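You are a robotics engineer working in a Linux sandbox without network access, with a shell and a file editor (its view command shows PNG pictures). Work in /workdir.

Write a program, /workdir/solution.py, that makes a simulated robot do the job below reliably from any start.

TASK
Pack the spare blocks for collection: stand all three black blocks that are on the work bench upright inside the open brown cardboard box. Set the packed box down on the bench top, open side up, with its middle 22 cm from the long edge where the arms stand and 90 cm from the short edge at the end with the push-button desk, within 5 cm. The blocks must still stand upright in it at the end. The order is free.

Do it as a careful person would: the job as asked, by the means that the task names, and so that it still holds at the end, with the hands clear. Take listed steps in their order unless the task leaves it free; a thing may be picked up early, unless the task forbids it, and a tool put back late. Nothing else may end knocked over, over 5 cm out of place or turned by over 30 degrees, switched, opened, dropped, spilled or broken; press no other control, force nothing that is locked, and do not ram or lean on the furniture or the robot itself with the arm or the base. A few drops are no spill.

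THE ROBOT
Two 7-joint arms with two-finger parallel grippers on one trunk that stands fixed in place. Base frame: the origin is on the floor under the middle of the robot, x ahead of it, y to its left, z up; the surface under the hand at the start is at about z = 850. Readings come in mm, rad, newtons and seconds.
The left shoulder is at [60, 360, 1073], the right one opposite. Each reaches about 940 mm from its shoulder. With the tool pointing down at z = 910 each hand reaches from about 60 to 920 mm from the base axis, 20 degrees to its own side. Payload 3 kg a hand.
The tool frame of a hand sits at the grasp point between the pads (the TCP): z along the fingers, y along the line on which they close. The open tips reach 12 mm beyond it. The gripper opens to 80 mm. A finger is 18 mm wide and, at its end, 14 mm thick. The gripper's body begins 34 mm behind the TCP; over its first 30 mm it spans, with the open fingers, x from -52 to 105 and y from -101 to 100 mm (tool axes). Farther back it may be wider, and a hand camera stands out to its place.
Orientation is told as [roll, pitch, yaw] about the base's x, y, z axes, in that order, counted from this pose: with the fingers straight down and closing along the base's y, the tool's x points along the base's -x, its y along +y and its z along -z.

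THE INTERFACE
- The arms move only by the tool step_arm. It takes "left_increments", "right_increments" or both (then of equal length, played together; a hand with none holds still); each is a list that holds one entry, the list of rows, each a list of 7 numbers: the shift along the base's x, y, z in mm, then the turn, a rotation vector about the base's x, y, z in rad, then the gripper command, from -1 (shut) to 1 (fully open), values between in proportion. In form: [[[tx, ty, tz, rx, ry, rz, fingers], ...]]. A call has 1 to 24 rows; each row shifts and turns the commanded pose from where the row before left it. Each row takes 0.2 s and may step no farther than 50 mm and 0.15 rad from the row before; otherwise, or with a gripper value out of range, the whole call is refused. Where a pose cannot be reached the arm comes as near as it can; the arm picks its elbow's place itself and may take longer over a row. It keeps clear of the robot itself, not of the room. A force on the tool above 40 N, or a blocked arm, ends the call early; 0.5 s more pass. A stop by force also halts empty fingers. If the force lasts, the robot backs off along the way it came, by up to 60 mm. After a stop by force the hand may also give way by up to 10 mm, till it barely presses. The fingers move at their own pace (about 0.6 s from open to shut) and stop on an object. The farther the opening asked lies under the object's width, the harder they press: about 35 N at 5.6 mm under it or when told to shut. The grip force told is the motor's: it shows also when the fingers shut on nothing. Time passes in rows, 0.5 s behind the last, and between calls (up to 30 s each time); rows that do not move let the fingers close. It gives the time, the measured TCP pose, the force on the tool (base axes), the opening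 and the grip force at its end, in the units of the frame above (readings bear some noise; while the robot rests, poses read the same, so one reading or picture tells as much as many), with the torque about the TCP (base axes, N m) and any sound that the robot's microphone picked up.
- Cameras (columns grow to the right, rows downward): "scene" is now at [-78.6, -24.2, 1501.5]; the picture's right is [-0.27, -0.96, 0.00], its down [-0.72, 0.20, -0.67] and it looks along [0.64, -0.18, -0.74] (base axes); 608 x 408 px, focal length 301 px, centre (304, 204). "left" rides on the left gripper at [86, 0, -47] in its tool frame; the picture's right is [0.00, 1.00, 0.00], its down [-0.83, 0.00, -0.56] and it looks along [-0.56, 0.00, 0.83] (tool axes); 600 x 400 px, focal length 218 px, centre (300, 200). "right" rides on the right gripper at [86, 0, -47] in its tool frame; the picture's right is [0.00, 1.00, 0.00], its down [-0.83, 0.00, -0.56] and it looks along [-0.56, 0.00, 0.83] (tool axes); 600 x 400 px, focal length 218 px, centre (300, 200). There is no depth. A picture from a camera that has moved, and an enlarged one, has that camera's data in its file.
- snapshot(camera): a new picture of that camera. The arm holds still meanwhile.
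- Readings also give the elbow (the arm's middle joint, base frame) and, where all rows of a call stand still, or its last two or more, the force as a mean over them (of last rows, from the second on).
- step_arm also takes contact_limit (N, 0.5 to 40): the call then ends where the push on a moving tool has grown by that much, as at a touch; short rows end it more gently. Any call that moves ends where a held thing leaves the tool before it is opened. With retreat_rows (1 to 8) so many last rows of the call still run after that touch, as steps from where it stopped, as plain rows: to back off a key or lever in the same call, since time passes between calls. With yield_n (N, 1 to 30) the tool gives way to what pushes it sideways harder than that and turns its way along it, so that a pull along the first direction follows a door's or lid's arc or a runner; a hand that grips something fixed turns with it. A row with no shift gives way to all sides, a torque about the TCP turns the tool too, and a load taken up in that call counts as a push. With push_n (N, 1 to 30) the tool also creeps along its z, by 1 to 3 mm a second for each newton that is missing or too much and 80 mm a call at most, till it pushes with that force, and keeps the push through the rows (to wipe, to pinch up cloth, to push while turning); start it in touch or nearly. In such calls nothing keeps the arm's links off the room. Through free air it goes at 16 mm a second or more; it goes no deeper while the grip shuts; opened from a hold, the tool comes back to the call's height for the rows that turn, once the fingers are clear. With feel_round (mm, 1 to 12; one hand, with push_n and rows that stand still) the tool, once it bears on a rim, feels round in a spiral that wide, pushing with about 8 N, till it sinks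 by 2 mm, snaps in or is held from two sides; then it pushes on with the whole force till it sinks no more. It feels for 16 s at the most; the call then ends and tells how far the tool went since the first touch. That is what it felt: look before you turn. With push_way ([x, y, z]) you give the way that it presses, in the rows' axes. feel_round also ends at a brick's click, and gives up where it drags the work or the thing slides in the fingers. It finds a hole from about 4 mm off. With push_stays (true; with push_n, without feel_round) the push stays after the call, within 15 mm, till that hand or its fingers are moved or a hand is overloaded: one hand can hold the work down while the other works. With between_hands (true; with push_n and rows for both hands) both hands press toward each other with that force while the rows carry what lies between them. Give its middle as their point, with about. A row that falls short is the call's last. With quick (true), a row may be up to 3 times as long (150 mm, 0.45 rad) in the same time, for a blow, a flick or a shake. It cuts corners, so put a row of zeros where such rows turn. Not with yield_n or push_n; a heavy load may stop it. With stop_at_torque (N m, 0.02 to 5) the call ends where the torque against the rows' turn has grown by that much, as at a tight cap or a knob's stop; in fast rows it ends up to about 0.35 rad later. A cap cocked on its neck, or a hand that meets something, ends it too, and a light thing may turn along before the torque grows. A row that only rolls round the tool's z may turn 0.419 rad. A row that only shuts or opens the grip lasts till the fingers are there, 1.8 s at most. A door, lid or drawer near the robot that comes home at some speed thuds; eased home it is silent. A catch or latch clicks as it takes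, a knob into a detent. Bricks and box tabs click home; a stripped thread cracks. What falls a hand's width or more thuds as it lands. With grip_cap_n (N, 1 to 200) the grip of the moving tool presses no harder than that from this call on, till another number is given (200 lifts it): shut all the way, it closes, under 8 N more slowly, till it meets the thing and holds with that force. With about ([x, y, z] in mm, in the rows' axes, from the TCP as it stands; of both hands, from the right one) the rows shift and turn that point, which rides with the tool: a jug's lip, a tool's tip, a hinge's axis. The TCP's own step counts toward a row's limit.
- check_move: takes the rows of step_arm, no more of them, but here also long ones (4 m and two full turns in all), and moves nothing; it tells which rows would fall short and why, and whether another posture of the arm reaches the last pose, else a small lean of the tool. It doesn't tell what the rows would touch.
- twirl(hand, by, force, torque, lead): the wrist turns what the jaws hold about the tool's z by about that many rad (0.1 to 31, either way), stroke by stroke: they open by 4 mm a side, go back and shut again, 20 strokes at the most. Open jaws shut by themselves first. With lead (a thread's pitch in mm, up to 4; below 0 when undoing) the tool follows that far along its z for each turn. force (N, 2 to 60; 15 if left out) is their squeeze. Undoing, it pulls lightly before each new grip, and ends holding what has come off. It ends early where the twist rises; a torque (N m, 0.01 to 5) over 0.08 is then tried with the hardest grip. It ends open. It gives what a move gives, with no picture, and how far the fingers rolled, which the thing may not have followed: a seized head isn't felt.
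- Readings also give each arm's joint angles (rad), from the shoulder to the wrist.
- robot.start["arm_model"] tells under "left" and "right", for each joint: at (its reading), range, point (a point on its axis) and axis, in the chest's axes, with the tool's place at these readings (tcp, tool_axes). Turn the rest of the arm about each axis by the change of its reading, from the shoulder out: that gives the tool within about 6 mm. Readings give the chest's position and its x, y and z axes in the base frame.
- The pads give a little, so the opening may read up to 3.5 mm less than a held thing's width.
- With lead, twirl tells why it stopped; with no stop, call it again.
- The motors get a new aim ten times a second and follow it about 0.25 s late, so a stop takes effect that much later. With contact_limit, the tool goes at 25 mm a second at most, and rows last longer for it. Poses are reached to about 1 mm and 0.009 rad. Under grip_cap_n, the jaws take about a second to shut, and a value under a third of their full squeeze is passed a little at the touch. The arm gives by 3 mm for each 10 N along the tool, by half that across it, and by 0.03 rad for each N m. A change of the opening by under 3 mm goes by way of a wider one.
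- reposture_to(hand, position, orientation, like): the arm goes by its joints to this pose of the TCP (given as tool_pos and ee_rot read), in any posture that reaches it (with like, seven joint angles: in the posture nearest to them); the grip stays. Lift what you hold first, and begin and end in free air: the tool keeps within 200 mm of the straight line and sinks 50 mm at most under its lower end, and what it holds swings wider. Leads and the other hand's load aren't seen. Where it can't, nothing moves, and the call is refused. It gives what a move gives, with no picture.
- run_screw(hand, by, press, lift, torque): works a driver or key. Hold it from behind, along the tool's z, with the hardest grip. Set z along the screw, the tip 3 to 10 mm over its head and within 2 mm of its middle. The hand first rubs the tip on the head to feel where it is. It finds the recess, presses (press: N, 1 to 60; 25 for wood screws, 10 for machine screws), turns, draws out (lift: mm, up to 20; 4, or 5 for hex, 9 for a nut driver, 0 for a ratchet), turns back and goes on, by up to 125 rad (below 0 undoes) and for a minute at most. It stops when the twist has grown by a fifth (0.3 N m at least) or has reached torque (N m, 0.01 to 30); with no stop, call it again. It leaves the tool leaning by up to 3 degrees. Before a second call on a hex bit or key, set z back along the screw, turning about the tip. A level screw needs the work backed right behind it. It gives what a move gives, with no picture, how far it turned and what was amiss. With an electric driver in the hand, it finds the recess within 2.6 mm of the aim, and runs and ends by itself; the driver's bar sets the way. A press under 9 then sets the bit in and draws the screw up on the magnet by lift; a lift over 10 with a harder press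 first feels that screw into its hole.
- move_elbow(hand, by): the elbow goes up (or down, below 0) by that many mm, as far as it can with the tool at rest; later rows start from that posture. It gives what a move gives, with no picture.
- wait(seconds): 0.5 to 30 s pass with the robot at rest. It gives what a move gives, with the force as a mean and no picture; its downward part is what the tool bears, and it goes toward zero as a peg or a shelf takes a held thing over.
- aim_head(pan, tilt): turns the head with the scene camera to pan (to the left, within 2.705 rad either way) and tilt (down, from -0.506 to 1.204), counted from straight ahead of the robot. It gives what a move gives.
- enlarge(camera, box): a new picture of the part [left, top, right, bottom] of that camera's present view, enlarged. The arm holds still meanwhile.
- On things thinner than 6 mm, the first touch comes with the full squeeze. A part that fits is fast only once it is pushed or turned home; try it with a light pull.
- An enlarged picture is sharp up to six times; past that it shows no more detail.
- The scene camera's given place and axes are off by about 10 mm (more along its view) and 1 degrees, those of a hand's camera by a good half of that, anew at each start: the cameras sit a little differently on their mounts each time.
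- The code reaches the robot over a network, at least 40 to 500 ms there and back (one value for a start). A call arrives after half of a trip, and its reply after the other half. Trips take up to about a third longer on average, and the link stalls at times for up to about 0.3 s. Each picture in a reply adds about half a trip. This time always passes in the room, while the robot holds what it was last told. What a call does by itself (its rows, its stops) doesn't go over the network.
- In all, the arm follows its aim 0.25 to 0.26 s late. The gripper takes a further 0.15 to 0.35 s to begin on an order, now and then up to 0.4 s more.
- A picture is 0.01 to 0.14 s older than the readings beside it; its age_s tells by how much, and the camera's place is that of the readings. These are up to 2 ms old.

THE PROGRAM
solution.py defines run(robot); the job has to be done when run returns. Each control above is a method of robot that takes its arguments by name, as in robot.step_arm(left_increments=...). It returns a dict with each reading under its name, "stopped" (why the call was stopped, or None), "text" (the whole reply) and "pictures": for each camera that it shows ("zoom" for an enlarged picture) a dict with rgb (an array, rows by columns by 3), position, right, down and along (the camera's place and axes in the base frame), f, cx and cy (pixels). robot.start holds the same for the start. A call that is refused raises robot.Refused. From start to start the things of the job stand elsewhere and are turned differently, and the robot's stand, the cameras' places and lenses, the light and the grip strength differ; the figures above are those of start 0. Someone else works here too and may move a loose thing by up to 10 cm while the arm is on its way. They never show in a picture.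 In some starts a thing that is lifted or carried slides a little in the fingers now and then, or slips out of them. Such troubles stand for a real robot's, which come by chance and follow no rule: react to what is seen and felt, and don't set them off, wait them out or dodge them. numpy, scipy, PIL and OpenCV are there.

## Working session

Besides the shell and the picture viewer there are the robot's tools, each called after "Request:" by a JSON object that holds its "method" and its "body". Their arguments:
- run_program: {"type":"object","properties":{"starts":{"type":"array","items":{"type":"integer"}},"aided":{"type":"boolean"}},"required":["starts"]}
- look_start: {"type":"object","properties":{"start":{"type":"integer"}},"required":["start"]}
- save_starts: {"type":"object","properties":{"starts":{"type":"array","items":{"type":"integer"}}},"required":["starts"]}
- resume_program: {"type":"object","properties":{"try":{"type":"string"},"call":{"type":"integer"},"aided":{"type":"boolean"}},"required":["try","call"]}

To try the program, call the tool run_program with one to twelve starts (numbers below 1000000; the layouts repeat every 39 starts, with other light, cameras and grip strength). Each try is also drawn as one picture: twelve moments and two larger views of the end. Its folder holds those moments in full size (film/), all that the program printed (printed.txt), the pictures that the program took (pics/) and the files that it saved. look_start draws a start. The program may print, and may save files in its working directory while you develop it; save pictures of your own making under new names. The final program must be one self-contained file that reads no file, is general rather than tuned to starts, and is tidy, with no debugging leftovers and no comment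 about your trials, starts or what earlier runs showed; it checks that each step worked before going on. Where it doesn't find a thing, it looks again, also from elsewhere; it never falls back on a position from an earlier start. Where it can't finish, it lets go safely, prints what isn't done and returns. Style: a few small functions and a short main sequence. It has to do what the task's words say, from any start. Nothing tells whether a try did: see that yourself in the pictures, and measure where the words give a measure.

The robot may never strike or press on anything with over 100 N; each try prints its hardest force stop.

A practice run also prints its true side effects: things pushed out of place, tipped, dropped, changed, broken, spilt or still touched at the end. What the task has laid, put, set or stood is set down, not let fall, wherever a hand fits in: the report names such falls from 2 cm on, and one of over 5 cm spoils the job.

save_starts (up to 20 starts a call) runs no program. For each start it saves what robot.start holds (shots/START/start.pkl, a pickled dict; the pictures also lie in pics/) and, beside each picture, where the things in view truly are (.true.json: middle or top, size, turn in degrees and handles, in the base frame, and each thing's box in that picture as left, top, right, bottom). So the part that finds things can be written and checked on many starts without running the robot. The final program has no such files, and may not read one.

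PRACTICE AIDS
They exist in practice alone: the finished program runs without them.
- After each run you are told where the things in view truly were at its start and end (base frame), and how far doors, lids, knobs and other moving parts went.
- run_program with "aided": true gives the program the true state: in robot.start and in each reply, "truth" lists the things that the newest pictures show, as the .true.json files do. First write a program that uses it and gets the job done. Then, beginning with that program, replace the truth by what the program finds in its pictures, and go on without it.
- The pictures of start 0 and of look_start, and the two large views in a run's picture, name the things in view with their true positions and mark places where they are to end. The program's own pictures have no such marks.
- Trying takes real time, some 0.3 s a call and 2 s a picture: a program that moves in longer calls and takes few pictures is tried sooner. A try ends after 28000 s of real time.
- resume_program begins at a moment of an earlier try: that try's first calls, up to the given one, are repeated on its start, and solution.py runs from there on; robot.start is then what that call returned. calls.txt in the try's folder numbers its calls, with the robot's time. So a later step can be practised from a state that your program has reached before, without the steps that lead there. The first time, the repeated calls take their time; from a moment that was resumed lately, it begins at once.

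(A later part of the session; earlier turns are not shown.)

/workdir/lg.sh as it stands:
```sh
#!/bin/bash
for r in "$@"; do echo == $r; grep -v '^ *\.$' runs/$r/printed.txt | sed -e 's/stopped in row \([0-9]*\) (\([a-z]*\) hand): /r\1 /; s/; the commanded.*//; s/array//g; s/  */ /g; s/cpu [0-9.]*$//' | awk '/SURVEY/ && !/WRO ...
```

```bash
cd /workdir; W=240 ./lg.sh 033_start* 034_start* 2>/dev/null | grep -vE 'SURVEY|MOVE|BOX' ; for d in runs/033_* runs/034_*; do W=240 ./lg.sh $(basename $d) | grep -E '==|WRONG|Looking|STOP|SAG|LOWER|DRAG|CAL'; done; W=200 ./lg.sh 034_start40
```

```text
== 033_start*
runs/033_start19/printed.txt:10s #8 CAL [([-0.1, 0.22, -0.21], ([-8.6, 0.5, -3.5])), ([0.23, 0.13, -0.19], ([-0.4, 1.5, -7. ]))] [ 292. -998.] goal error [2. 2.]
runs/033_start19/printed.txt:Done.
runs/033_start19/printed.txt:399s #77 END 
runs/033_start20/printed.txt:11s #8 CAL [([0.42, 0.24, 0.6], ([ 1.4, 3.7, -10.6])), ([-0.22, -0.14, 0.03], ([7. , 4.1, 1.6]))] [ 244. -948.] goal error [4. 2.]
runs/033_start20/printed.txt:Done.
runs/033_start20/printed.txt:411s #77 END 
runs/033_start21/printed.txt:10s #8 CAL [([0.44, 0.44, -0.75], ([ -3.5, 0.9, -14.3])), ([-0.34, 0.43, 0.33], ([ 3.1, 12.4, -10. ]))] [ 340. -948.] goal error [0. 2.]
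runs/033_start21/printed.txt:Done.
runs/033_start21/printed.txt:396s #77 END 
runs/033_start24/printed.txt:8s #8 CAL [([-0.07, -0.31, 0.03], ([ 0.3, 5.3, -1.9])), ([-0.64, -0.41, -0.28], ([-1.2, 0.8, -4. ]))] [ 292. -948.] goal error [2. 2.]
runs/033_start24/printed.txt:Done.
runs/033_start24/printed.txt:364s #77 END 
== 034_start*
runs/034_start39/printed.txt:12s #8 CAL [([-0.43, 0.27, -0.85], ([-4.2, 1. , 6.9])), ([0.09, 0.36, 0.21], ([-4.3, -2.9, 0.8]))] [ 292. -948.] goal error [2. 2.]
runs/034_start39/printed.txt:Done.
runs/034_start39/printed.txt:382s #69 END 
runs/034_start40/printed.txt:9s #8 CAL [([0.07, 0.36, 0.06], ([-1.2, -2.5, -3.2])), ([-0.41, 0.48, 0.03], ([ 1.7, -3.6, 0.7]))] [ 242. -998.] goal error [2. 2.]
runs/034_start40/printed.txt:Looking again: the load slipped.
runs/034_start40/printed.txt:87s #22 at [(([422.5, 407. , 941.5, 0. , -0. , -0. ]), 0.0)] r11 the held thing left the tool
runs/034_start40/printed.txt:226s #50 SAG -4 [4]
runs/034_start40/printed.txt:387s #80 SAG 20 [22]
runs/034_start40/printed.txt:Looking again: the block has slid in the fingers.
runs/034_start40/printed.txt:387s #80 at [(([409. , 195.8, 945.6, 0. , 0. , -3.2]), 36.8)] 
runs/034_start40/printed.txt:Done.
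runs/034_start40/printed.txt:491s #101 END 
runs/034_start42/printed.txt:9s #8 CAL [([-0.02, -0.25, -0.73], ([-7.4, -6.1, -1.9])), ([0.07, 0.03, -0.02], ([ 0.4, 3.8, -5.3]))] [ 290. -948.] goal error [0. 2.]
runs/034_start42/printed.txt:84s #22 LOWER True dz 21.9 width 35.4 [0.5, -0.4, -0.4] r1 the force on the tool changed by as much as was asked
runs/034_start42/printed.txt:293s #63 SAG -10 [-3]
runs/034_start42/printed.txt:296s #64 SAG -10 [-3]
runs/034_start42/printed.txt:Done.
runs/034_start42/printed.txt:359s #77 END 
runs/034_start45/printed.txt:10s #8 CAL [([0.24, -0.08, -0.56], ([-1. , 0.8, 8.7])), ([-0.24, 0.47, -0.03], ([ 3.9, 5.5, -2.2]))] [ 294. -948.] goal error [4. 2.]
runs/034_start45/printed.txt:217s #44 SAG -7 [-1]
runs/034_start45/printed.txt:271s #54 SAG -7 [0]
runs/034_start45/printed.txt:Done.
runs/034_start45/printed.txt:402s #77 END 
== 033_start19
10s #8 CAL [([-0.1, 0.22, -0.21], ([-8.6, 0.5, -3.5])), ([0.23, 0.13, -0.19], ([-0.4, 1.5, -7. ]))] [ 292. -998.] goal error [2. 2.]
== 033_start20
11s #8 CAL [([0.42, 0.24, 0.6], ([ 1.4, 3.7, -10.6])), ([-0.22, -0.14, 0.03], ([7. , 4.1, 1.6]))] [ 244. -948.] goal error [4. 2.]
== 033_start21
10s #8 CAL [([0.44, 0.44, -0.75], ([ -3.5, 0.9, -14.3])), ([-0.34, 0.43, 0.33], ([ 3.1, 12.4, -10. ]))] [ 340. -948.] goal error [0. 2.]
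== 033_start24
8s #8 CAL [([-0.07, -0.31, 0.03], ([ 0.3, 5.3, -1.9])), ([-0.64, -0.41, -0.28], ([-1.2, 0.8, -4. ]))] [ 292. -948.] goal error [2. 2.]
== 034_start39
12s #8 CAL [([-0.43, 0.27, -0.85], ([-4.2, 1. , 6.9])), ([0.09, 0.36, 0.21], ([-4.3, -2.9, 0.8]))] [ 292. -948.] goal error [2. 2.]
== 034_start40
9s #8 CAL [([0.07, 0.36, 0.06], ([-1.2, -2.5, -3.2])), ([-0.41, 0.48, 0.03], ([ 1.7, -3.6, 0.7]))] [ 242. -998.] goal error [2. 2.]
Looking again: the load slipped.
226s #50 SAG -4 [4]
387s #80 SAG 20 [22]
Looking again: the block has slid in the fingers.
== 034_start42
9s #8 CAL [([-0.02, -0.25, -0.73], ([-7.4, -6.1, -1.9])), ([0.07, 0.03, -0.02], ([ 0.4, 3.8, -5.3]))] [ 290. -948.] goal error [0. 2.]
84s #22 LOWER True dz 21.9 width 35.4 [0.5, -0.4, -0.4] r1 the force on the tool changed by as much as was asked
293s #63 SAG -10 [-3]
296s #64 SAG -10 [-3]
== 034_start45
10s #8 CAL [([0.24, -0.08, -0.56], ([-1. , 0.8, 8.7])), ([-0.24, 0.47, -0.03], ([ 3.9, 5.5, -2.2]))] [ 294. -948.] goal error [4. 2.]
217s #44 SAG -7 [-1]
271s #54 SAG -7 [0]
== 034_start40
9s #8 CAL [([0.07, 0.36, 0.06], ([-1.2, -2.5, -3.2])), ([-0.41, 0.48, 0.03], ([ 1.7, -3.6, 0.7]))] [ 242. -998.] goal error [2. 2.]
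21s #13 SURVEY <box 732 -56 59> [<upright 455 -158 176>, <upright 282 -3 144>, <upright 381 75 -2>] 
21s #13 MOVE <upright 455 -158 176> [right a0 h73 t180 p0.00] -> <upright 422 -433 180> lifts [20] lane 180 
60s #20 SURVEY <box 732 -57 58> [<upright 282 -3 143>, <upright 380 75 176>, <upright 411 -431 -10>] 
60s #20 MOVE <upright 380 75 176> [left a0 h73 t180 p0.00] -> <upright 422 407 180> lifts [20] lane 180 
Looking again: the load slipped.
87s #22 at [(([422.5, 407. , 941.5, 0. , -0. , -0. ]), 0.0)] r11 the held thing left the tool
108s #29 SURVEY <box 732 -56 59> [<upright 282 -3 143>, <flat 411 365 87>, <upright 411 -432 173>] 
108s #29 MOVE <upright 282 -3 143> [left a0 h73 t180 p0.00] -> <upright 422 547 180> lifts [20, 64, 20] lane 110 
158s #38 SURVEY <box 731 -57 58> [<flat 412 365 87>, <upright 423 547 0>, <upright 412 -433 -6>] 
158s #38 BOX <box 731 -57 58> <box 560 -98 90>
204s #46 SURVEY <box 564 -103 90> [<upright 410 -433 180>, <flat 413 366 87>, <upright 422 548 -0>] 
204s #46 MOVE <upright 410 -433 180> [right a0 h73 t180 p0.00] -> <upright 608 -139 180 in> lifts [14, 179] lane 168 
226s #50 SAG -4 [4]
259s #58 SURVEY <box 564 -103 89> [<upright 611 -140 179 in>, <flat 414 366 87>, <upright 424 547 0>] 
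259s #58 MOVE <upright 424 547 0> [left a0 h73 t0 p0.00] -> <upright 608 -67 -1 in> lifts [58, 179] lane 180 
316s #70 SURVEY <box 564 -103 90> [<flat 413 366 87>, <upright 610 -138 180 in>, <upright 610 -70 3 in>] 
316s #70 MOVE <flat 413 366 87> [left a25 h21 t0 p0.79] -> <upright 413 366 177> lifts [0] lane 171 
361s #77 SURVEY <box 564 -103 90> [<upright 411 365 -1>, <upright 610 -138 183 in>, <upright 609 -69 1 in>] 
361s #77 MOVE <upright 411 365 -1> [left a0 h73 t0 p0.00] -> <upright 520 -102 180 in> lifts [14, 180] lane 169 
387s #80 SAG 20 [22]
Looking again: the block has slid in the fingers.
387s #80 at [(([409. , 195.8, 945.6, 0. , 0. , -3.2]), 36.8)] 
405s #85 SURVEY <box 564 -103 90> [<upright 425 196 184>, <upright 610 -138 179 in>, <upright 610 -70 2 in>] 
405s #85 MOVE <upright 425 196 184> [right a0 h73 t0 p0.00] -> <upright 520 -103 180 in> lifts [180] lane 278 
458s #94 SURVEY <box 564 -102 90> [<upright 529 -105 180 in>, <upright 606 -71 7 in>, <upright 608 -138 -1 in>] 
458s #94 BOX <box 564 -102 90> <box 462 -98 90>
491s #101 SURVEY <box 465 -100 90> [<upright 430 -103 181 in>, <upright 505 -69 7 in>, <upright 509 -136 179 in>] 
Done.
491s #101 END 
```

Request:
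{"method": "run_program", "body": {"starts": [46,57,62,41,43,44,51,56,61,64], "aided": true}}

```text
start 46: the program ran to its end; ended at 364 s after 224 calls; force stops 0; side effects: none; picture: runs/035_start46/film.png
truly, at the start (base frame, mm): black block middle [376.0, 155.0, 898.0], turned 160.0 degrees; black block middle [485.0, 45.0, 898.0], turned 167.0 degrees; black block middle [570.0, -235.0, 898.0], turned -9.0 degrees; open cardboard box middle [779.0, 38.0, 930.0], turned 106.0 degrees; plug gauge middle [626.0, 432.0, 856.0], turned -78.0 degrees; pivot bush middle [652.0, -392.0, 863.0], turned -90.0 degrees; pivot bush middle [648.0, -422.0, 863.0], turned -70.0 degrees; pivot bush middle [678.0, -408.0, 863.0], turned -50.0 degrees; parts bin middle [710.0, -420.0, 885.0], turned -90.0 degrees; pivot bush middle [677.0, -453.0, 864.0], turned -76.0 degrees; pivot bush middle [724.0, -439.0, 864.0], turned 34.0 degrees
truly, at the end (base frame, mm): black block middle [472.0, -47.0, 904.0], turned 0.0 degrees; black block middle [560.0, -12.0, 904.0], turned 180.0 degrees; black block middle [563.0, -84.0, 904.0], turned 0.0 degrees; open cardboard box middle [514.0, -46.0, 930.0], turned 90.0 degrees; work bench top [710.0, 150.0, 850.0], turned -90.0 degrees; plug gauge middle [626.0, 432.0, 856.0], turned -78.0 degrees
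truly, parts that move: line start button slides from 0 (shut) to 4 (open) mm: -0 at the start, -0 to -0 on the way, -0 at the end; parts scale tare button slides from 0 (shut) to 2 (open) mm: -0 at the start, -0 to -0 on the way, -0 at the end; stop button slides from 0 (shut) to 4 (open) mm: -0 at the start, -0 to -0 on the way, -0 at the end; reset button slides from 0 (shut) to 4 (open) mm: -0 at the start, -0 to -0 on the way, -0 at the end; emergency stop button slides from 0 (shut) to 7 (open) mm: 0 at the start, 0 to 0 on the way, 0 at the end; far belt button slides from 0 (shut) to 4 (open) mm: -0 at the start, -0 to -0 on the way, -0 at the end; top bench drawer slides from 0 (shut) to 420 (open) mm: 0 at the start, 0 to 0 on the way, 0 at the end
                                                                                                                                                                                                                                                                                                                                                                                                                                                                                                                                                                                                                                                                                                                                                                                                                                                                                                                                                                                                                                                                                                                                                                                                                                                                                                                                                                                                                                                                                                                                                                                                                                                                                               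                                                                                                                                                                                                                                                                                                                                                                                                                                                                                                                                                                                                                                                                                                                                                                                                                                                                                                   .

start 57: the program ran to its end; ended at 321 s after 198 calls; force stops 0; side effects: none; picture: runs/035_start57/film.png
truly, at the start (base frame, mm): black block middle [435.0, 405.0, 898.0], turned -63.0 degrees; black block middle [429.0, 129.0, 898.0], turned -147.0 degrees; black block middle [421.0, -129.0, 898.0], turned 108.0 degrees; open cardboard box middle [790.0, -39.0, 930.0], turned -142.0 degrees; work bench top [710.0, 150.0, 850.0], turned -90.0 degrees; plug gauge middle [626.0, 486.0, 856.0], turned -78.0 degrees; pivot bush middle [652.0, -392.0, 863.0], turned -90.0 degrees; pivot bush middle [648.0, -422.0, 863.0], turned -70.0 degrees; pivot bush middle [678.0, -408.0, 863.0], turned -50.0 degrees
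truly, at the end (base frame, mm): black block middle [467.0, -53.0, 904.0], turned 180.0 degrees; ship carton top [511.0, -50.0, 856.0], turned -90.0 degrees; black block middle [552.0, -14.0, 904.0], turned 180.0 degrees; black block middle [553.0, -86.0, 904.0], turned 0.0 degrees; open cardboard box middle [509.0, -52.0, 930.0], turned -90.0 degrees; work bench top [710.0, 150.0, 850.0], turned -90.0 degrees; plug gauge middle [626.0, 486.0, 856.0], turned -78.0 degrees
truly, parts that move: line start button slides from 0 (shut) to 4 (open) mm: -0 at the start, -0 to -0 on the way, -0 at the end; parts scale tare button slides from 0 (shut) to 2 (open) mm: -0 at the start, -0 to -0 on the way, -0 at the end; stop button slides from 0 (shut) to 4 (open) mm: -0 at the start, -0 to -0 on the way, -0 at the end; reset button slides from 0 (shut) to 4 (open) mm: -0 at the start, -0 to -0 on the way, -0 at the end; emergency stop button slides from 0 (shut) to 7 (open) mm: 0 at the start, 0 to 0 on the way, 0 at the end; far belt button slides from 0 (shut) to 4 (open) mm: -0 at the start, -0 to -0 on the way, -0 at the end; top bench drawer slides from 0 (shut) to 420 (open) mm: 0 at the start, 0 to 0 on the way, 0 at the end; middle bench drawer slides from 0 (shut) to 420 (open) mm: 0 at the start, 0 to 0 on the way, 0 at the end
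                                                                                                                                                                                                                                                                                                                                                                                                                                                                                                                                                                                                                                                                                                                                                                                                                                                                                                                                                                                                                                                                                                                                                                                                                                                                                                                                                                                                                                                                                                                                                                                                                                                                                                                                                                                                                                                                                                                                                                                                                                                                                                                                                                                                                                                                                                                                                                                                                                                                                                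                                                                                                  .

start 62: the program ran to its end; ended at 433 s after 272 calls; force stops 0; side effects: none; picture: runs/035_start62/film.png
truly, at the start (base frame, mm): black block middle [377.0, -97.0, 898.0], turned 73.0 degrees; ship carton top [637.0, -125.0, 856.0], turned -126.0 degrees; black block middle [303.0, -240.0, 898.0], turned -155.0 degrees; black block middle [326.0, -462.0, 898.0], turned 87.0 degrees; open cardboard box middle [634.0, -125.0, 930.0], turned -126.0 degrees; work bench top [660.0, 100.0, 850.0], turned -90.0 degrees; pivot bush middle [598.0, -472.0, 863.0], turned -70.0 degrees; pivot bush middle [602.0, -442.0, 863.0], turned -90.0 degrees; pivot bush middle [628.0, -458.0, 863.0], turned -50.0 degrees; pivot bush middle [627.0, -503.0, 864.0], turned -76.0 degrees; line start button middle [675.0, -625.0, 943.0], slid to -0.0 (shut 0.0, open 4.0); plug gauge middle [576.0, 199.0, 856.0], turned -78.0 degrees; parts bin middle [660.0, -470.0, 885.0], turned -90.0 degrees; pivot bush middle [674.0, -489.0, 864.0], turned 34.0 degrees; pivot bush middle [672.0, -434.0, 864.0], turned -131.0 degrees; stop button middle [675.0, -720.0, 943.0], slid to -0.0 (shut 0.0, open 4.0)
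truly, at the end (base frame, mm): black block middle [424.0, -101.0, 904.0], turned 0.0 degrees; ship carton top [463.0, -98.0, 856.0], turned -90.0 degrees; black block middle [509.0, -137.0, 904.0], turned 179.0 degrees; black block middle [507.0, -63.0, 904.0], turned 0.0 degrees; open cardboard box middle [460.0, -100.0, 930.0], turned -90.0 degrees; work bench top [660.0, 100.0, 850.0], turned -90.0 degrees; plug gauge middle [576.0, 199.0, 856.0], turned -78.0 degrees
truly, parts that move: line start button slides from 0 (shut) to 4 (open) mm: -0 at the start, -0 to -0 on the way, -0 at the end; stop button slides from 0 (shut) to 4 (open) mm: -0 at the start, -0 to -0 on the way, -0 at the end; parts scale tare button slides from 0 (shut) to 2 (open) mm: -0 at the start, -0 to -0 on the way, -0 at the end; far belt button slides from 0 (shut) to 4 (open) mm: -0 at the start, -0 to -0 on the way, -0 at the end; emergency stop button slides from 0 (shut) to 7 (open) mm: 0 at the start, 0 to 0 on the way, 0 at the end; near belt button slides from 0 (shut) to 4 (open) mm: -0 at the start, -0 to -0 on the way, -0 at the end; reset button slides from 0 (shut) to 4 (open) mm: -0 at the start, -0 to -0 on the way, -0 at the end; line direction switch turns from -40 (shut) to 40 (open) degrees: -40 at the start, -40 to -40 on the way, -40 at the end
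                                                                                                                                                                                                                                                                                                                                                                                                                                                                                                                                                                                                                                                                                                                                                                                                                                                                                                                                                                                                                                                                                                                                                                                                                                                                                                                                                                                                                                                                                                                                                                                                                                                                                                                                                                                                                                                                                                                                                                                                                                                                                                                                                                                                                                                                                                                                                                                                                                                                                                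                                                                                                  .

start 41: the program ran to its end; ended at 617 s after 336 calls; force stops 0; side effects: none; picture: runs/035_start41/film.png
truly, at the start (base frame, mm): black block middle [417.0, 170.0, 898.0], turned -98.0 degrees; ship carton top [736.0, 21.0, 856.0], turned 81.0 degrees; black block middle [321.0, -64.0, 898.0], turned -89.0 degrees; black block middle [455.0, -165.0, 898.0], turned -67.0 degrees; open cardboard box middle [739.0, 22.0, 930.0], turned 81.0 degrees; work bench top [710.0, 250.0, 850.0], turned -90.0 degrees; pivot bush middle [652.0, -292.0, 863.0], turned -90.0 degrees; pivot bush middle [648.0, -322.0, 863.0], turned -70.0 degrees; pivot bush middle [678.0, -308.0, 863.0], turned -50.0 degrees; pivot bush middle [722.0, -285.0, 864.0], turned -131.0 degrees; parts bin middle [710.0, -320.0, 885.0], turned -90.0 degrees; pivot bush middle [677.0, -353.0, 864.0], turned -76.0 degrees; pivot bush middle [724.0, -340.0, 864.0], turned 34.0 degrees; line start button middle [725.0, -475.0, 943.0], slid to -0.0 (shut 0.0, open 4.0); cap screw middle [871.0, -308.0, 859.0], turned 20.0 degrees; far belt button middle [815.0, -475.0, 943.0], slid to -0.0 (shut 0.0, open 4.0)
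truly, at the end (base frame, mm): black block middle [556.0, 89.0, 904.0], turned 0.0 degrees; ship carton top [512.0, 52.0, 856.0], turned 90.0 degrees; black block middle [554.0, 16.0, 904.0], turned -180.0 degrees; black block middle [471.0, 51.0, 904.0], turned 0.0 degrees; open cardboard box middle [515.0, 54.0, 930.0], turned 90.0 degrees; pivot bush middle [652.0, -292.0, 863.0], turned -90.0 degrees; pivot bush middle [648.0, -322.0, 863.0], turned -70.0 degrees; pivot bush middle [678.0, -308.0, 863.0], turned -50.0 degrees; pivot bush middle [677.0, -353.0, 864.0], turned -76.0 degrees; parts bin middle [710.0, -320.0, 885.0], turned -90.0 degrees; pivot bush middle [722.0, -285.0, 864.0], turned -131.0 degrees; line start button middle [725.0, -475.0, 943.0], slid to -0.0 (shut 0.0, open 4.0); pivot bush middle [724.0, -340.0, 864.0], turned 34.0 degrees; far belt button middle [815.0, -475.0, 943.0], slid to -0.0 (shut 0.0, open 4.0)
truly, parts that move: line start button slides from 0 (shut) to 4 (open) mm: -0 at the start, -0 to -0 on the way, -0 at the end; far belt button slides from 0 (shut) to 4 (open) mm: -0 at the start, -0 to -0 on the way, -0 at the end; stop button slides from 0 (shut) to 4 (open) mm: -0 at the start, -0 to -0 on the way, -0 at the end; reset button slides from 0 (shut) to 4 (open) mm: -0 at the start, -0 to -0 on the way, -0 at the end; parts scale tare button slides from 0 (shut) to 2 (open) mm: -0 at the start, -0 to -0 on the way, -0 at the end; emergency stop button slides from 0 (shut) to 7 (open) mm: 0 at the start, 0 to 0 on the way, 0 at the end; near belt button slides from 0 (shut) to 4 (open) mm: -0 at the start, -0 to -0 on the way, -0 at the end; air valve lever turns from 0 (shut) to 90 (open) degrees: 0 at the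 start, 0 to 0 on the way, 0 at the end
                                                                                                                                                                                                                                                                                                                                                                                                                                                                                                                                                                                                                                                                                                                                                                                                                                                                                                                                                                                                                                                                                                                                                                                                                                                                                                                                                                                                                                                                                                                                                                                                                                                                                                                                                                                                                                                                                                                                                                                                                                                                                                                                                                                                                                                                                                                                                                                                                                                        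                                                                                                                                          .

start 43: the program ran to its end; ended at 704 s after 341 calls; force stops 0; side effects: none; picture: runs/035_start43/film.png
truly, at the start (base frame, mm): black block middle [346.0, 9.0, 898.0], turned 34.0 degrees; ship carton top [693.0, -55.0, 856.0], turned -63.0 degrees; black block middle [427.0, -202.0, 898.0], turned -26.0 degrees; black block middle [463.0, -354.0, 898.0], turned 177.0 degrees; open cardboard box middle [691.0, -58.0, 930.0], turned -63.0 degrees; work bench top [710.0, 150.0, 850.0], turned -90.0 degrees; pivot bush middle [652.0, -392.0, 863.0], turned -90.0 degrees; pivot bush middle [648.0, -422.0, 863.0], turned -70.0 degrees; pivot bush middle [678.0, -408.0, 863.0], turned -50.0 degrees; pivot bush middle [677.0, -453.0, 864.0], turned -76.0 degrees; parts bin middle [710.0, -420.0, 885.0], turned -90.0 degrees; pivot bush middle [722.0, -384.0, 864.0], turned -131.0 degrees; pivot bush middle [724.0, -439.0, 864.0], turned 34.0 degrees; line start button middle [725.0, -575.0, 943.0], slid to -0.0 (shut 0.0, open 4.0); plug gauge middle [626.0, 325.0, 856.0], turned -78.0 degrees; stop button middle [725.0, -670.0, 943.0], slid to -0.0 (shut 0.0, open 4.0)
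truly, at the end (base frame, mm): black block middle [555.0, -12.0, 904.0], turned 0.0 degrees; ship carton top [513.0, -47.0, 856.0], turned -90.0 degrees; black block middle [470.0, -48.0, 904.0], turned 0.0 degrees; black block middle [557.0, -82.0, 904.0], turned 180.0 degrees; open cardboard box middle [510.0, -49.0, 930.0], turned -90.0 degrees; work bench top [710.0, 150.0, 850.0], turned -90.0 degrees; plug gauge middle [626.0, 325.0, 856.0], turned -78.0 degrees
truly, parts that move: line start button slides from 0 (shut) to 4 (open) mm: -0 at the start, -0 to -0 on the way, -0 at the end; stop button slides from 0 (shut) to 4 (open) mm: -0 at the start, -0 to -0 on the way, -0 at the end; parts scale tare button slides from 0 (shut) to 2 (open) mm: -0 at the start, -0 to -0 on the way, -0 at the end; reset button slides from 0 (shut) to 4 (open) mm: -0 at the start, -0 to -0 on the way, -0 at the end; emergency stop button slides from 0 (shut) to 7 (open) mm: 0 at the start, 0 to 0 on the way, 0 at the end; far belt button slides from 0 (shut) to 4 (open) mm: -0 at the start, -0 to -0 on the way, -0 at the end; top bench drawer slides from 0 (shut) to 420 (open) mm: 0 at the start, 0 to 0 on the way, 0 at the end; middle bench drawer slides from 0 (shut) to 420 (open) mm: 0 at the start, 0 to 0 on the way, 0 at the end
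                                                                                                                                                                                                                                                                                                                                                                                                                                                                                                                                                                                                                                                                                                                                                                                                                                                                                                                                                                                                                                                                                                                                                                                                                                                                                                                                                                                                                                                                                                                                                                                                                                                                                                                                                                                                                                                                                                                                                                                                                                                                                                                                                                                                                                                                                                                                                                                                                                                                                                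                                                                                                  .

start 44: the program ran to its end; ended at 371 s after 198 calls; force stops 0; side effects: none; picture: runs/035_start44/film.png
truly, at the start (base frame, mm): black block middle [586.0, 299.0, 898.0], turned 50.0 degrees; black block middle [484.0, 33.0, 898.0], turned 45.0 degrees; black block middle [449.0, -198.0, 898.0], turned -97.0 degrees; open cardboard box middle [790.0, -102.0, 930.0], turned 46.0 degrees; work bench top [710.0, 150.0, 850.0], turned -90.0 degrees; pivot bush middle [652.0, -392.0, 863.0], turned -90.0 degrees; pivot bush middle [648.0, -422.0, 863.0], turned -70.0 degrees; pivot bush middle [678.0, -408.0, 863.0], turned -50.0 degrees; parts bin middle [710.0, -420.0, 885.0], turned -90.0 degrees; pivot bush middle [722.0, -385.0, 864.0], turned -131.0 degrees; pivot bush middle [677.0, -453.0, 864.0], turned -76.0 degrees; pivot bush middle [724.0, -440.0, 864.0], turned 34.0 degrees; line start button middle [725.0, -575.0, 943.0], slid to -0.0 (shut 0.0, open 4.0); plug gauge middle [626.0, 489.0, 856.0], turned -78.0 degrees; far belt button middle [815.0, -575.0, 943.0], slid to -0.0 (shut 0.0, open 4.0); cap screw middle [871.0, -408.0, 859.0], turned 20.0 degrees
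truly, at the end (base frame, mm): black block middle [559.0, -11.0, 904.0], turned 0.0 degrees; ship carton top [509.0, -47.0, 856.0], turned 90.0 degrees; black block middle [468.0, -49.0, 904.0], turned -1.0 degrees; black block middle [555.0, -81.0, 904.0], turned 180.0 degrees; open cardboard box middle [511.0, -45.0, 930.0], turned 90.0 degrees; work bench top [710.0, 150.0, 850.0], turned -90.0 degrees; plug gauge middle [626.0, 489.0, 856.0], turned -78.0 degrees
truly, parts that move: line start button slides from 0 (shut) to 4 (open) mm: -0 at the start, -0 to -0 on the way, -0 at the end; far belt button slides from 0 (shut) to 4 (open) mm: -0 at the start, -0 to -0 on the way, -0 at the end; parts scale tare button slides from 0 (shut) to 2 (open) mm: -0 at the start, -0 to -0 on the way, -0 at the end; stop button slides from 0 (shut) to 4 (open) mm: -0 at the start, -0 to -0 on the way, -0 at the end; reset button slides from 0 (shut) to 4 (open) mm: -0 at the start, -0 to -0 on the way, -0 at the end; emergency stop button slides from 0 (shut) to 7 (open) mm: 0 at the start, 0 to 0 on the way, 0 at the end
                                                                                                                                                                                                                                                                                                                                                                                                                                                                                                                                                                                                                                                                                                                                                                                                                                                                                                                                                                                                                                                                                                                                                                                                                                                                                                           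                                                                                                                                                                                                                                                                                                                                                                                                                                                                                                                                                                                                                                                                                                                                                                                                                                                                                                                                                                                                                                                                                                                                                                                                                                                                                       .

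start 51: the program ran to its end; ended at 331 s after 199 calls; force stops 0; side effects: none; picture: runs/035_start51/film.png
truly, at the start (base frame, mm): black block middle [524.0, 29.0, 898.0], turned 72.0 degrees; ship carton top [758.0, -68.0, 856.0], turned -176.0 degrees; black block middle [456.0, -254.0, 898.0], turned 110.0 degrees; black block middle [498.0, -348.0, 898.0], turned 144.0 degrees; open cardboard box middle [756.0, -65.0, 930.0], turned -176.0 degrees; work bench top [760.0, 150.0, 850.0], turned -90.0 degrees; pivot bush middle [702.0, -392.0, 863.0], turned -90.0 degrees; pivot bush middle [698.0, -422.0, 863.0], turned -70.0 degrees; plug gauge middle [638.0, 385.0, 856.0], turned -78.0 degrees; pivot bush middle [728.0, -408.0, 863.0], turned -50.0 degrees; pivot bush middle [727.0, -453.0, 864.0], turned -76.0 degrees; parts bin middle [760.0, -420.0, 885.0], turned -90.0 degrees; pivot bush middle [772.0, -384.0, 864.0], turned -131.0 degrees
truly, at the end (base frame, mm): black block middle [610.0, -11.0, 904.0], turned 0.0 degrees; ship carton top [564.0, -49.0, 856.0], turned -90.0 degrees; black block middle [524.0, -51.0, 904.0], turned 0.0 degrees; black block middle [610.0, -83.0, 904.0], turned 180.0 degrees; open cardboard box middle [561.0, -51.0, 930.0], turned -90.0 degrees; work bench top [760.0, 150.0, 850.0], turned -90.0 degrees; plug gauge middle [638.0, 385.0, 856.0], turned -78.0 degrees
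truly, parts that move: parts scale tare button slides from 0 (shut) to 2 (open) mm: -0 at the start, -0 to -0 on the way, -0 at the end; line start button slides from 0 (shut) to 4 (open) mm: -0 at the start, -0 to -0 on the way, -0 at the end; stop button slides from 0 (shut) to 4 (open) mm: -0 at the start, -0 to -0 on the way, -0 at the end; reset button slides from 0 (shut) to 4 (open) mm: -0 at the start, -0 to -0 on the way, -0 at the end; far belt button slides from 0 (shut) to 4 (open) mm: -0 at the start, -0 to -0 on the way, -0 at the end
                                                                                                                                                                                                                                                                                                                                                                                                                                                                                                                                                                                                                                                                                                                                                                                                                                                                                                                                                                                                                                                                                                                                                                                                                                                                                                                                                                                                                                                                                                                                                                                                                                                                                                                                                                                                                                                                                                                    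                                                                                                                                                                                                                                                                                                                                                                                                                                                                                                                                                                                                                                                                              .

start 56: the program ran to its end; ended at 377 s after 199 calls; force stops 0; side effects: none; picture: runs/035_start56/film.png
truly, at the start (base frame, mm): black block middle [454.0, -70.0, 898.0], turned 66.0 degrees; black block middle [499.0, -209.0, 898.0], turned -118.0 degrees; black block middle [620.0, -478.0, 898.0], turned 5.0 degrees; open cardboard box middle [751.0, -120.0, 930.0], turned 164.0 degrees; work bench top [760.0, 100.0, 850.0], turned -90.0 degrees; pivot bush middle [698.0, -472.0, 863.0], turned -70.0 degrees; pivot bush middle [702.0, -442.0, 863.0], turned -90.0 degrees; pivot bush middle [727.0, -503.0, 864.0], turned -76.0 degrees; pivot bush middle [728.0, -458.0, 863.0], turned -50.0 degrees; line start button middle [775.0, -625.0, 943.0], slid to -0.0 (shut 0.0, open 4.0); parts bin middle [760.0, -470.0, 885.0], turned -90.0 degrees; plug gauge middle [676.0, 186.0, 856.0], turned -78.0 degrees; pivot bush middle [774.0, -489.0, 864.0], turned 34.0 degrees; pivot bush middle [772.0, -434.0, 864.0], turned -131.0 degrees; far belt button middle [865.0, -625.0, 943.0], slid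 to -0.0 (shut 0.0, open 4.0)
truly, at the end (base frame, mm): black block middle [600.0, -66.0, 904.0], turned 180.0 degrees; ship carton top [557.0, -99.0, 856.0], turned 90.0 degrees; black block middle [511.0, -99.0, 904.0], turned 0.0 degrees; black block middle [600.0, -136.0, 904.0], turned -1.0 degrees; open cardboard box middle [560.0, -97.0, 930.0], turned 90.0 degrees; work bench top [760.0, 100.0, 850.0], turned -90.0 degrees; plug gauge middle [676.0, 186.0, 856.0], turned -78.0 degrees
truly, parts that move: line start button slides from 0 (shut) to 4 (open) mm: -0 at the start, -0 to -0 on the way, -0 at the end; far belt button slides from 0 (shut) to 4 (open) mm: -0 at the start, -0 to -0 on the way, -0 at the end; parts scale tare button slides from 0 (shut) to 2 (open) mm: -0 at the start, -0 to -0 on the way, -0 at the end; stop button slides from 0 (shut) to 4 (open) mm: -0 at the start, -0 to -0 on the way, -0 at the end; line direction switch turns from -40 (shut) to 40 (open) degrees: -40 at the start, -40 to -40 on the way, -40 at the end
                                                                                                                                                                                                                                                                                                                                                                                                                                                                                                                                                                                                                                                                                                                                                                                                                                                                                                                                                                                                                                                                                                                                                                                                                                                                                                                                                                    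                                                                                                                                                                                                                                                                                                                                                                                                                                                                                                                                                                                                                                                                                                                                                                                                                                                                                                                                                                                                                                                                                                                                                                                                                              .

start 61: the program ran to its end; ended at 394 s after 199 calls; force stops 0; side effects: none; picture: runs/035_start61/film.png
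truly, at the start (base frame, mm): black block middle [497.0, 355.0, 898.0], turned 104.0 degrees; ship carton top [659.0, 53.0, 856.0], turned 177.0 degrees; black block middle [311.0, 91.0, 898.0], turned -102.0 degrees; black block middle [494.0, -159.0, 898.0], turned 58.0 degrees; open cardboard box middle [657.0, 56.0, 930.0], turned 177.0 degrees; work bench top [660.0, 200.0, 850.0], turned -90.0 degrees; pivot bush middle [602.0, -342.0, 863.0], turned -90.0 degrees; parts bin middle [660.0, -370.0, 885.0], turned -90.0 degrees; pivot bush middle [628.0, -358.0, 863.0], turned -50.0 degrees; pivot bush middle [598.0, -372.0, 863.0], turned -70.0 degrees; pivot bush middle [674.0, -389.0, 864.0], turned 34.0 degrees; pivot bush middle [627.0, -403.0, 864.0], turned -76.0 degrees; cap screw middle [797.0, -353.0, 859.0], turned 8.0 degrees; cap screw middle [821.0, -358.0, 859.0], turned 20.0 degrees; plug gauge middle [613.0, 435.0, 856.0], turned -78.0 degrees; cap screw middle [836.0, -369.0, 859.0], turned -158.0 degrees
truly, at the end (base frame, mm): black block middle [507.0, 39.0, 904.0], turned 179.0 degrees; ship carton top [462.0, 1.0, 856.0], turned 90.0 degrees; black block middle [423.0, 4.0, 904.0], turned 179.0 degrees; black block middle [509.0, -34.0, 904.0], turned -1.0 degrees; open cardboard box middle [465.0, 3.0, 930.0], turned 90.0 degrees; pivot bush middle [602.0, -342.0, 863.0], turned -90.0 degrees; pivot bush middle [598.0, -372.0, 863.0], turned -70.0 degrees; pivot bush middle [628.0, -358.0, 863.0], turned -50.0 degrees; pivot bush middle [627.0, -403.0, 864.0], turned -76.0 degrees; parts bin middle [660.0, -370.0, 885.0], turned -90.0 degrees; pivot bush middle [672.0, -334.0, 864.0], turned -131.0 degrees; line start button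 middle [675.0, -525.0, 943.0], slid to -0.0 (shut 0.0, open 4.0); pivot bush middle [674.0, -389.0, 864.0], turned 34.0 degrees; far belt button middle [765.0, -525.0, 943.0], slid to -0.0 (shut 0.0, open 4.0)
truly, parts that move: line start button slides from 0 (shut) to 4 (open) mm: -0 at the start, -0 to -0 on the way, -0 at the end; stop button slides from 0 (shut) to 4 (open) mm: -0 at the start, -0 to -0 on the way, -0 at the end; parts scale tare button slides from 0 (shut) to 2 (open) mm: -0 at the start, -0 to -0 on the way, -0 at the end; far belt button slides from 0 (shut) to 4 (open) mm: -0 at the start, -0 to -0 on the way, -0 at the end; reset button slides from 0 (shut) to 4 (open) mm: -0 at the start, -0 to -0 on the way, -0 at the end; near belt button slides from 0 (shut) to 4 (open) mm: -0 at the start, -0 to -0 on the way, -0 at the end; emergency stop button slides from 0 (shut) to 7 (open) mm: 0 at the start, 0 to 0 on the way, 0 at the end; air valve lever turns from 0 (shut) to 90 (open) degrees: 0 at the start, 0 to 0 on the way, 0 at the end
                                                                                                                                                                                                                                                                                                                                                                                                                                                                                                                                                                                                                                                                                                                                                                                                                                                                                                                                                                                                                                                                                                                                                                                                                                                                                                                                                               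                                                                                                                                                                                                                                                                                                                                                                                                                                                                                                                                                                                                                                                                                                                                                                                                                                                                                                                                                                                                                                                                                                                                                                                                                                   .

start 64: the program ran to its end; ended at 368 s after 200 calls; force stops 0; side effects: none; picture: runs/035_start64/film.png
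truly, at the start (base frame, mm): black block middle [588.0, -85.0, 898.0], turned -94.0 degrees; black block middle [407.0, -293.0, 898.0], turned -77.0 degrees; black block middle [620.0, -492.0, 898.0], turned 113.0 degrees; open cardboard box middle [812.0, -177.0, 930.0], turned 178.0 degrees; work bench top [760.0, 100.0, 850.0], turned -90.0 degrees; pivot bush middle [698.0, -472.0, 863.0], turned -70.0 degrees; plug gauge middle [676.0, 223.0, 856.0], turned -78.0 degrees; pivot bush middle [728.0, -458.0, 863.0], turned -50.0 degrees; pivot bush middle [727.0, -503.0, 864.0], turned -76.0 degrees
truly, at the end (base frame, mm): black block middle [601.0, -62.0, 904.0], turned -180.0 degrees; black block middle [604.0, -134.0, 904.0], turned -180.0 degrees; black block middle [515.0, -97.0, 904.0], turned -180.0 degrees; open cardboard box middle [561.0, -95.0, 930.0], turned 90.0 degrees; work bench top [760.0, 100.0, 850.0], turned -90.0 degrees; plug gauge middle [676.0, 223.0, 856.0], turned -78.0 degrees
truly, parts that move: parts scale tare button slides from 0 (shut) to 2 (open) mm: -0 at the start, -0 to -0 on the way, -0 at the end; line start button slides from 0 (shut) to 4 (open) mm: -0 at the start, -0 to -0 on the way, -0 at the end; stop button slides from 0 (shut) to 4 (open) mm: -0 at the start, -0 to -0 on the way, -0 at the end; far belt button slides from 0 (shut) to 4 (open) mm: -0 at the start, -0 to -0 on the way, -0 at the end; line direction switch turns from -40 (shut) to 40 (open) degrees: -40 at the start, -40 to -40 on the way, -40 at the end
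                                                                                                                                                                                                                                                                                                                                                                                                                                                                                                                                                                                                                                                                                                                                                                                                                                                                                                                                                                                                                                                                                                                                                                                                                                                                                                                                                                                                                                                                                                                                                                                                                                                                                                                                                                                                                                                                                                                                                                                                                                                                                                                                                                                                                                                                                                                                                                                                                                                                                                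                                                                                                  .
```

```bash
cd /workdir; for d in runs/035_*; do W=240 ./lg.sh $(basename $d) | grep -E '==|WRONG|Looking|STOP|SAG|LOWER|DRAG| at '; done; W=200 ./lg.sh 035_start41 035_start43
```

```text
== 035_start41
Looking again: the load slipped.
49s #15 at [(([449.5, 291.9, 942.9, -0. , -0. , -0.7]), 0.0)] r11 the held thing left the tool
Looking again: the load slipped.
264s #51 at [(([ 584.6, 126. , 1113. , 0. , 0. , 0. ]), 0.0)] r9 the held thing left the tool
== 035_start43
Looking again: the load slipped.
111s #22 at [(([ 440.9, -296.9, 1047.3, 0. , -0. , -0.3]), 0.0)] r8 the held thing left the tool
Looking again: the load slipped.
335s #60 at [(([ 471.4, 252. , 1108.3, 0. , -0. , 0. ]), 0.2)] 
== 035_start44
== 035_start46
202s #44 SAG -10 [-2]
== 035_start51
== 035_start56
194s #37 SAG -10 [0]
246s #47 SAG -7 [0]
== 035_start57
85s #22 LOWER True dz 22.6 width 36.8 [0.7, -0.2, -2.0] r1 the force on the tool changed by as much as was asked
== 035_start61
== 035_start62
54s #15 LOWER True dz 20.1 width 36.2 [0.1, -0.3, -2.4] r1 the force on the tool changed by as much as was asked
127s #29 LOWER True dz 20.5 width 72.0 [-0.1, 1.0, 0.8] r1 the force on the tool changed by as much as was asked
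241s #52 SAG 17 [16]
Looking again: the block has slid in the fingers.
241s #52 at [(([422.3, 201.8, 941.2, -0. , -0. , 3.1]), 36.9)] 
Looking again: the load slipped.
283s #59 at [(([ 418.3, 209.4, 1107.8, 0. , 0. , 3.1]), 0.0)] r7 the held thing left the tool
377s #77 SAG -7 [0]
== 035_start64
58s #15 LOWER True dz 22.3 width 35.9 [-0.3, -0.6, -1.7] r1 the force on the tool changed by as much as was asked
221s #43 SURVEY <box 562 -93 90> [<upright 525 273 1>, <upright 620 -490 110>, <upright 615 -130 -1 in>] | box [ 1.3 -0.2] 0.1; [ 0.8 -0.8] 1; WRONG upright [607.0, -129.0, 904.0] yaw -180.0 tilt 0 z [856.0, 952.0]; [-0.5 1.9] -3 
274s #53 SURVEY <box 562 -93 90> [<upright 620 -491 110>, <upright 612 -60 -0 in>, <upright 615 -127 6 in>] | box [1.4 0.4] 0.2; WRONG upright [603.0, -58.0, 904.0] yaw -180.0 tilt 0 z [856.0, 952.0]; [7.6 2.2] 6; [0.3 1.1] -3 
311s #58 LOWER True dz 5.2 width 35.9 [0.4, -0.6, -4.1] r4 the force on the tool changed by as much as was asked
== 035_start41
10s #8 CAL [([-0.17, -0.05, -0.34], ([-1.9, 0.6, 9.4])), ([0.14, 0.18, 0.13], ([-2.9, 0.8, 3.2]))] [ 294. -848.] goal error [4. 2.]
24s #13 SURVEY <box 740 21 81> [<upright 454 -164 114>, <upright 416 168 77>, <upright 321 -65 -86>] 
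24s #13 MOVE <upright 416 168 77> [left a0 h73 t180 p0.00] -> <upright 474 382 180> lifts [20] lane 180 
Looking again: the load slipped.
49s #15 at [(([449.5, 291.9, 942.9, -0. , -0. , -0.7]), 0.0)] r11 the held thing left the tool
65s #20 SURVEY <box 740 21 81> [<upright 453 -164 -66>, <upright 497 234 107>, <upright 321 -65 94>] 
65s #20 MOVE <upright 497 234 107> [left a0 h73 t180 p0.00] -> <upright 474 382 180> lifts [20] lane 180 
109s #27 SURVEY <box 740 21 81> [<upright 454 -164 114>, <upright 467 380 3>, <upright 321 -65 94>] 
109s #27 MOVE <upright 454 -164 114> [right a0 h73 t0 p0.00] -> <upright 474 -423 0> lifts [20] lane 180 
154s #34 SURVEY <box 740 21 81> [<upright 467 381 181>, <upright 473 -425 -2>, <upright 321 -65 94>] 
154s #34 MOVE <upright 321 -65 94> [right a0 h73 t0 p0.00] -> <upright 474 -283 0> lifts [20] lane 180 
196s #41 SURVEY <box 740 21 81> [<upright 467 381 1>, <upright 472 -283 -1>, <upright 474 -425 -2>] 
196s #41 BOX <box 740 21 81> <box 560 52 90>
236s #47 SURVEY <box 558 52 90> [<upright 475 -283 180>, <upright 477 -424 1>, <upright 472 381 -1>] 
236s #47 MOVE <upright 472 381 -1> [left a0 h73 t0 p0.00] -> <upright 602 88 0 in> lifts [14, 179] lane 178 
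Looking again: the load slipped.
264s #51 at [(([ 584.6, 126. , 1113. , 0. , 0. , 0. ]), 0.0)] r9 the held thing left the tool
289s #58 SURVEY <box 558 52 90> [<upright 475 -283 180>, <upright 476 -424 1>, <flat 516 359 90>] 
289s #58 MOVE <upright 475 -283 180> [right a0 h73 t180 p0.00] -> <upright 602 16 180 in> lifts [14, 179] lane 180 
355s #70 SURVEY <box 558 52 90> [<upright 476 -425 1>, <flat 516 359 90>, <upright 603 16 -0 in>] 
355s #70 MOVE <upright 476 -425 1> [right a0 h73 t0 p0.00] -> <upright 514 52 180 in> lifts [14, 180] lane 180 
423s #82 SURVEY <box 559 52 90> [<flat 517 358 90>, <upright 518 50 179 in>, <upright 598 16 -1 in>] 
423s #82 MOVE <flat 517 358 90> [left a0 h22 t180 p0.00] -> <flat 474 522 90> lifts [32] lane 180 
479s #91 SURVEY <box 559 52 90> [<upright 519 50 180 in>, <flat 477 526 91>, <upright 599 16 -0 in>] 
479s #91 MOVE <flat 477 526 91> [left a25 h21 t0 p0.79] -> <upright 477 526 181> lifts [0] lane 183 
528s #98 SURVEY <box 559 52 90> [<upright 478 528 182>, <upright 518 50 179 in>, <upright 601 16 178 in>] 
528s #98 MOVE <upright 478 528 182> [left a0 h73 t180 p0.00] -> <upright 603 88 180 in> lifts [14, 179] lane 180 
580s #108 SURVEY <box 558 52 90> [<upright 519 50 180 in>, <upright 598 19 -6 in>, <upright 598 86 6 in>] 
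580s #108 BOX <box 558 52 90> <box 514 52 90>
617s #115 SURVEY <box 513 52 90> [<upright 474 50 179 in>, <upright 554 87 4 in>, <upright 553 19 -7 in>] 
Done.
617s #115 END 
== 035_start43
12s #8 CAL [([0.17, 0.5, -0.07], ([ 5.7, -0.3, -7.2])), ([0.18, 0.36, 0.59], ([ 0.5, 3. , -0.6]))] [ 292. -948.] goal error [2. 2.]
26s #13 SURVEY <box 694 -57 117> [<upright 462 -355 -1>, <upright 427 -202 151>, <upright 348 10 218>] 
26s #13 MOVE <upright 348 10 218> [left a0 h73 t0 p0.00] -> <upright 472 282 180> lifts [20] lane 180 
84s #20 SURVEY <box 694 -57 116> [<upright 471 282 5>, <upright 426 -203 152>, <upright 461 -355 -4>] 
84s #20 MOVE <upright 426 -203 152> [right a0 h73 t180 p0.00] -> <upright 472 -488 180> lifts [124] lane 180 
Looking again: the load slipped.
111s #22 at [(([ 440.9, -296.9, 1047.3, 0. , -0. , -0.3]), 0.0)] r8 the held thing left the tool
137s #29 SURVEY <box 694 -57 117> [<upright 462 -355 -4>, <upright 472 283 5>, <on edge 496 -236 338>] 
137s #29 MOVE <on edge 496 -236 338> [right a22 h49 t180 p0.00] -> <on edge 472 -558 -90> lifts [124] lane 180 
199s #38 SURVEY <box 694 -57 117> [<upright 462 -355 -4>, <upright 472 283 5>, <on edge 473 -557 269>] 
199s #38 BOX <box 694 -57 117> <box 560 -48 90>
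249s #46 SURVEY <box 560 -47 90> [<upright 465 -355 177>, <upright 474 282 186>, <on edge 474 -557 -90>] 
249s #46 MOVE <upright 465 -355 177> [right a0 h73 t180 p0.00] -> <upright 604 -83 180 in> lifts [179] lane 312 
309s #57 SURVEY <box 561 -47 90> [<upright 474 283 5>, <on edge 474 -557 -90>, <upright 610 -82 179 in>] 
309s #57 MOVE <upright 474 283 5> [left a0 h73 t0 p0.00] -> <upright 605 -11 0 in> lifts [14, 179] lane 180 
Looking again: the load slipped.
335s #60 at [(([ 471.4, 252. , 1108.3, 0. , -0. , 0. ]), 0.2)] 
362s #67 SURVEY <box 560 -47 90> [<on edge 475 -559 -91>, <flat 469 326 90>, <upright 612 -82 180 in>] 
362s #67 MOVE <on edge 475 -559 -91> [right a25 h56 t0 p0.79] -> <upright 475 -559 -91> lifts [30] lane 183 
422s #76 SURVEY <box 560 -47 90> [<flat 467 326 89>, <upright 475 -560 -91>, <upright 611 -82 -2 in>] 
422s #76 MOVE <upright 475 -560 -91> [right a0 h73 t180 p0.00] -> <upright 516 -47 -0 in> lifts [14, 180] lane 180 
493s #88 SURVEY <box 560 -47 90> [<flat 468 326 90>, <upright 519 -48 -2 in>, <upright 607 -82 -2 in>] 
493s #88 MOVE <flat 468 326 90> [left a0 h22 t180 p0.00] -> <flat 472 422 90> lifts [32] lane 180 
554s #97 SURVEY <box 560 -47 90> [<flat 471 424 90>, <upright 606 -81 -4 in>, <upright 519 -48 -1 in>] 
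554s #97 MOVE <flat 471 424 90> [left a25 h21 t0 p0.79] -> <upright 471 424 180> lifts [0] lane 179 
608s #104 SURVEY <box 561 -48 90> [<upright 471 424 3>, <upright 605 -82 178 in>, <upright 520 -49 1 in>] 
608s #104 MOVE <upright 471 424 3> [left a0 h73 t0 p0.00] -> <upright 604 -11 0 in> lifts [14, 179] lane 179 
664s #114 SURVEY <box 560 -47 90> [<upright 522 -47 0 in>, <upright 604 -79 174 in>, <upright 602 -13 188 in>] 
664s #114 BOX <box 560 -47 90> <box 512 -48 90>
704s #121 SURVEY <box 513 -48 90> [<upright 554 -15 8 in>, <upright 474 -48 1 in>, <upright 557 -79 175 in>] 
Done.
704s #121 END 
```

```bash
cd /workdir; cat runs/0[1-3]*/printed.txt | grep -h 'Looking again' | sort | uniq -c | sort -rn; grep -l 'has been moved' runs/*/printed.txt
```

```text
     36 Looking again: the load slipped.
     22 Looking again: the hand met something.
     19 Looking again: the place for the block was not free.
     18 Looking again: injected.
     14 Looking again: the block has been moved.
      6 Looking again: the block has slid in the fingers.
      2 Looking again: the fingers did not land on the block.
      2 Looking again: an arm did not arrive.
      1 Looking again: the grip missed.
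runs/013_start2/printed.txt
runs/013_start5/printed.txt
runs/019_start17/printed.txt
runs/020_start6/printed.txt
runs/026_start13/printed.txt
```

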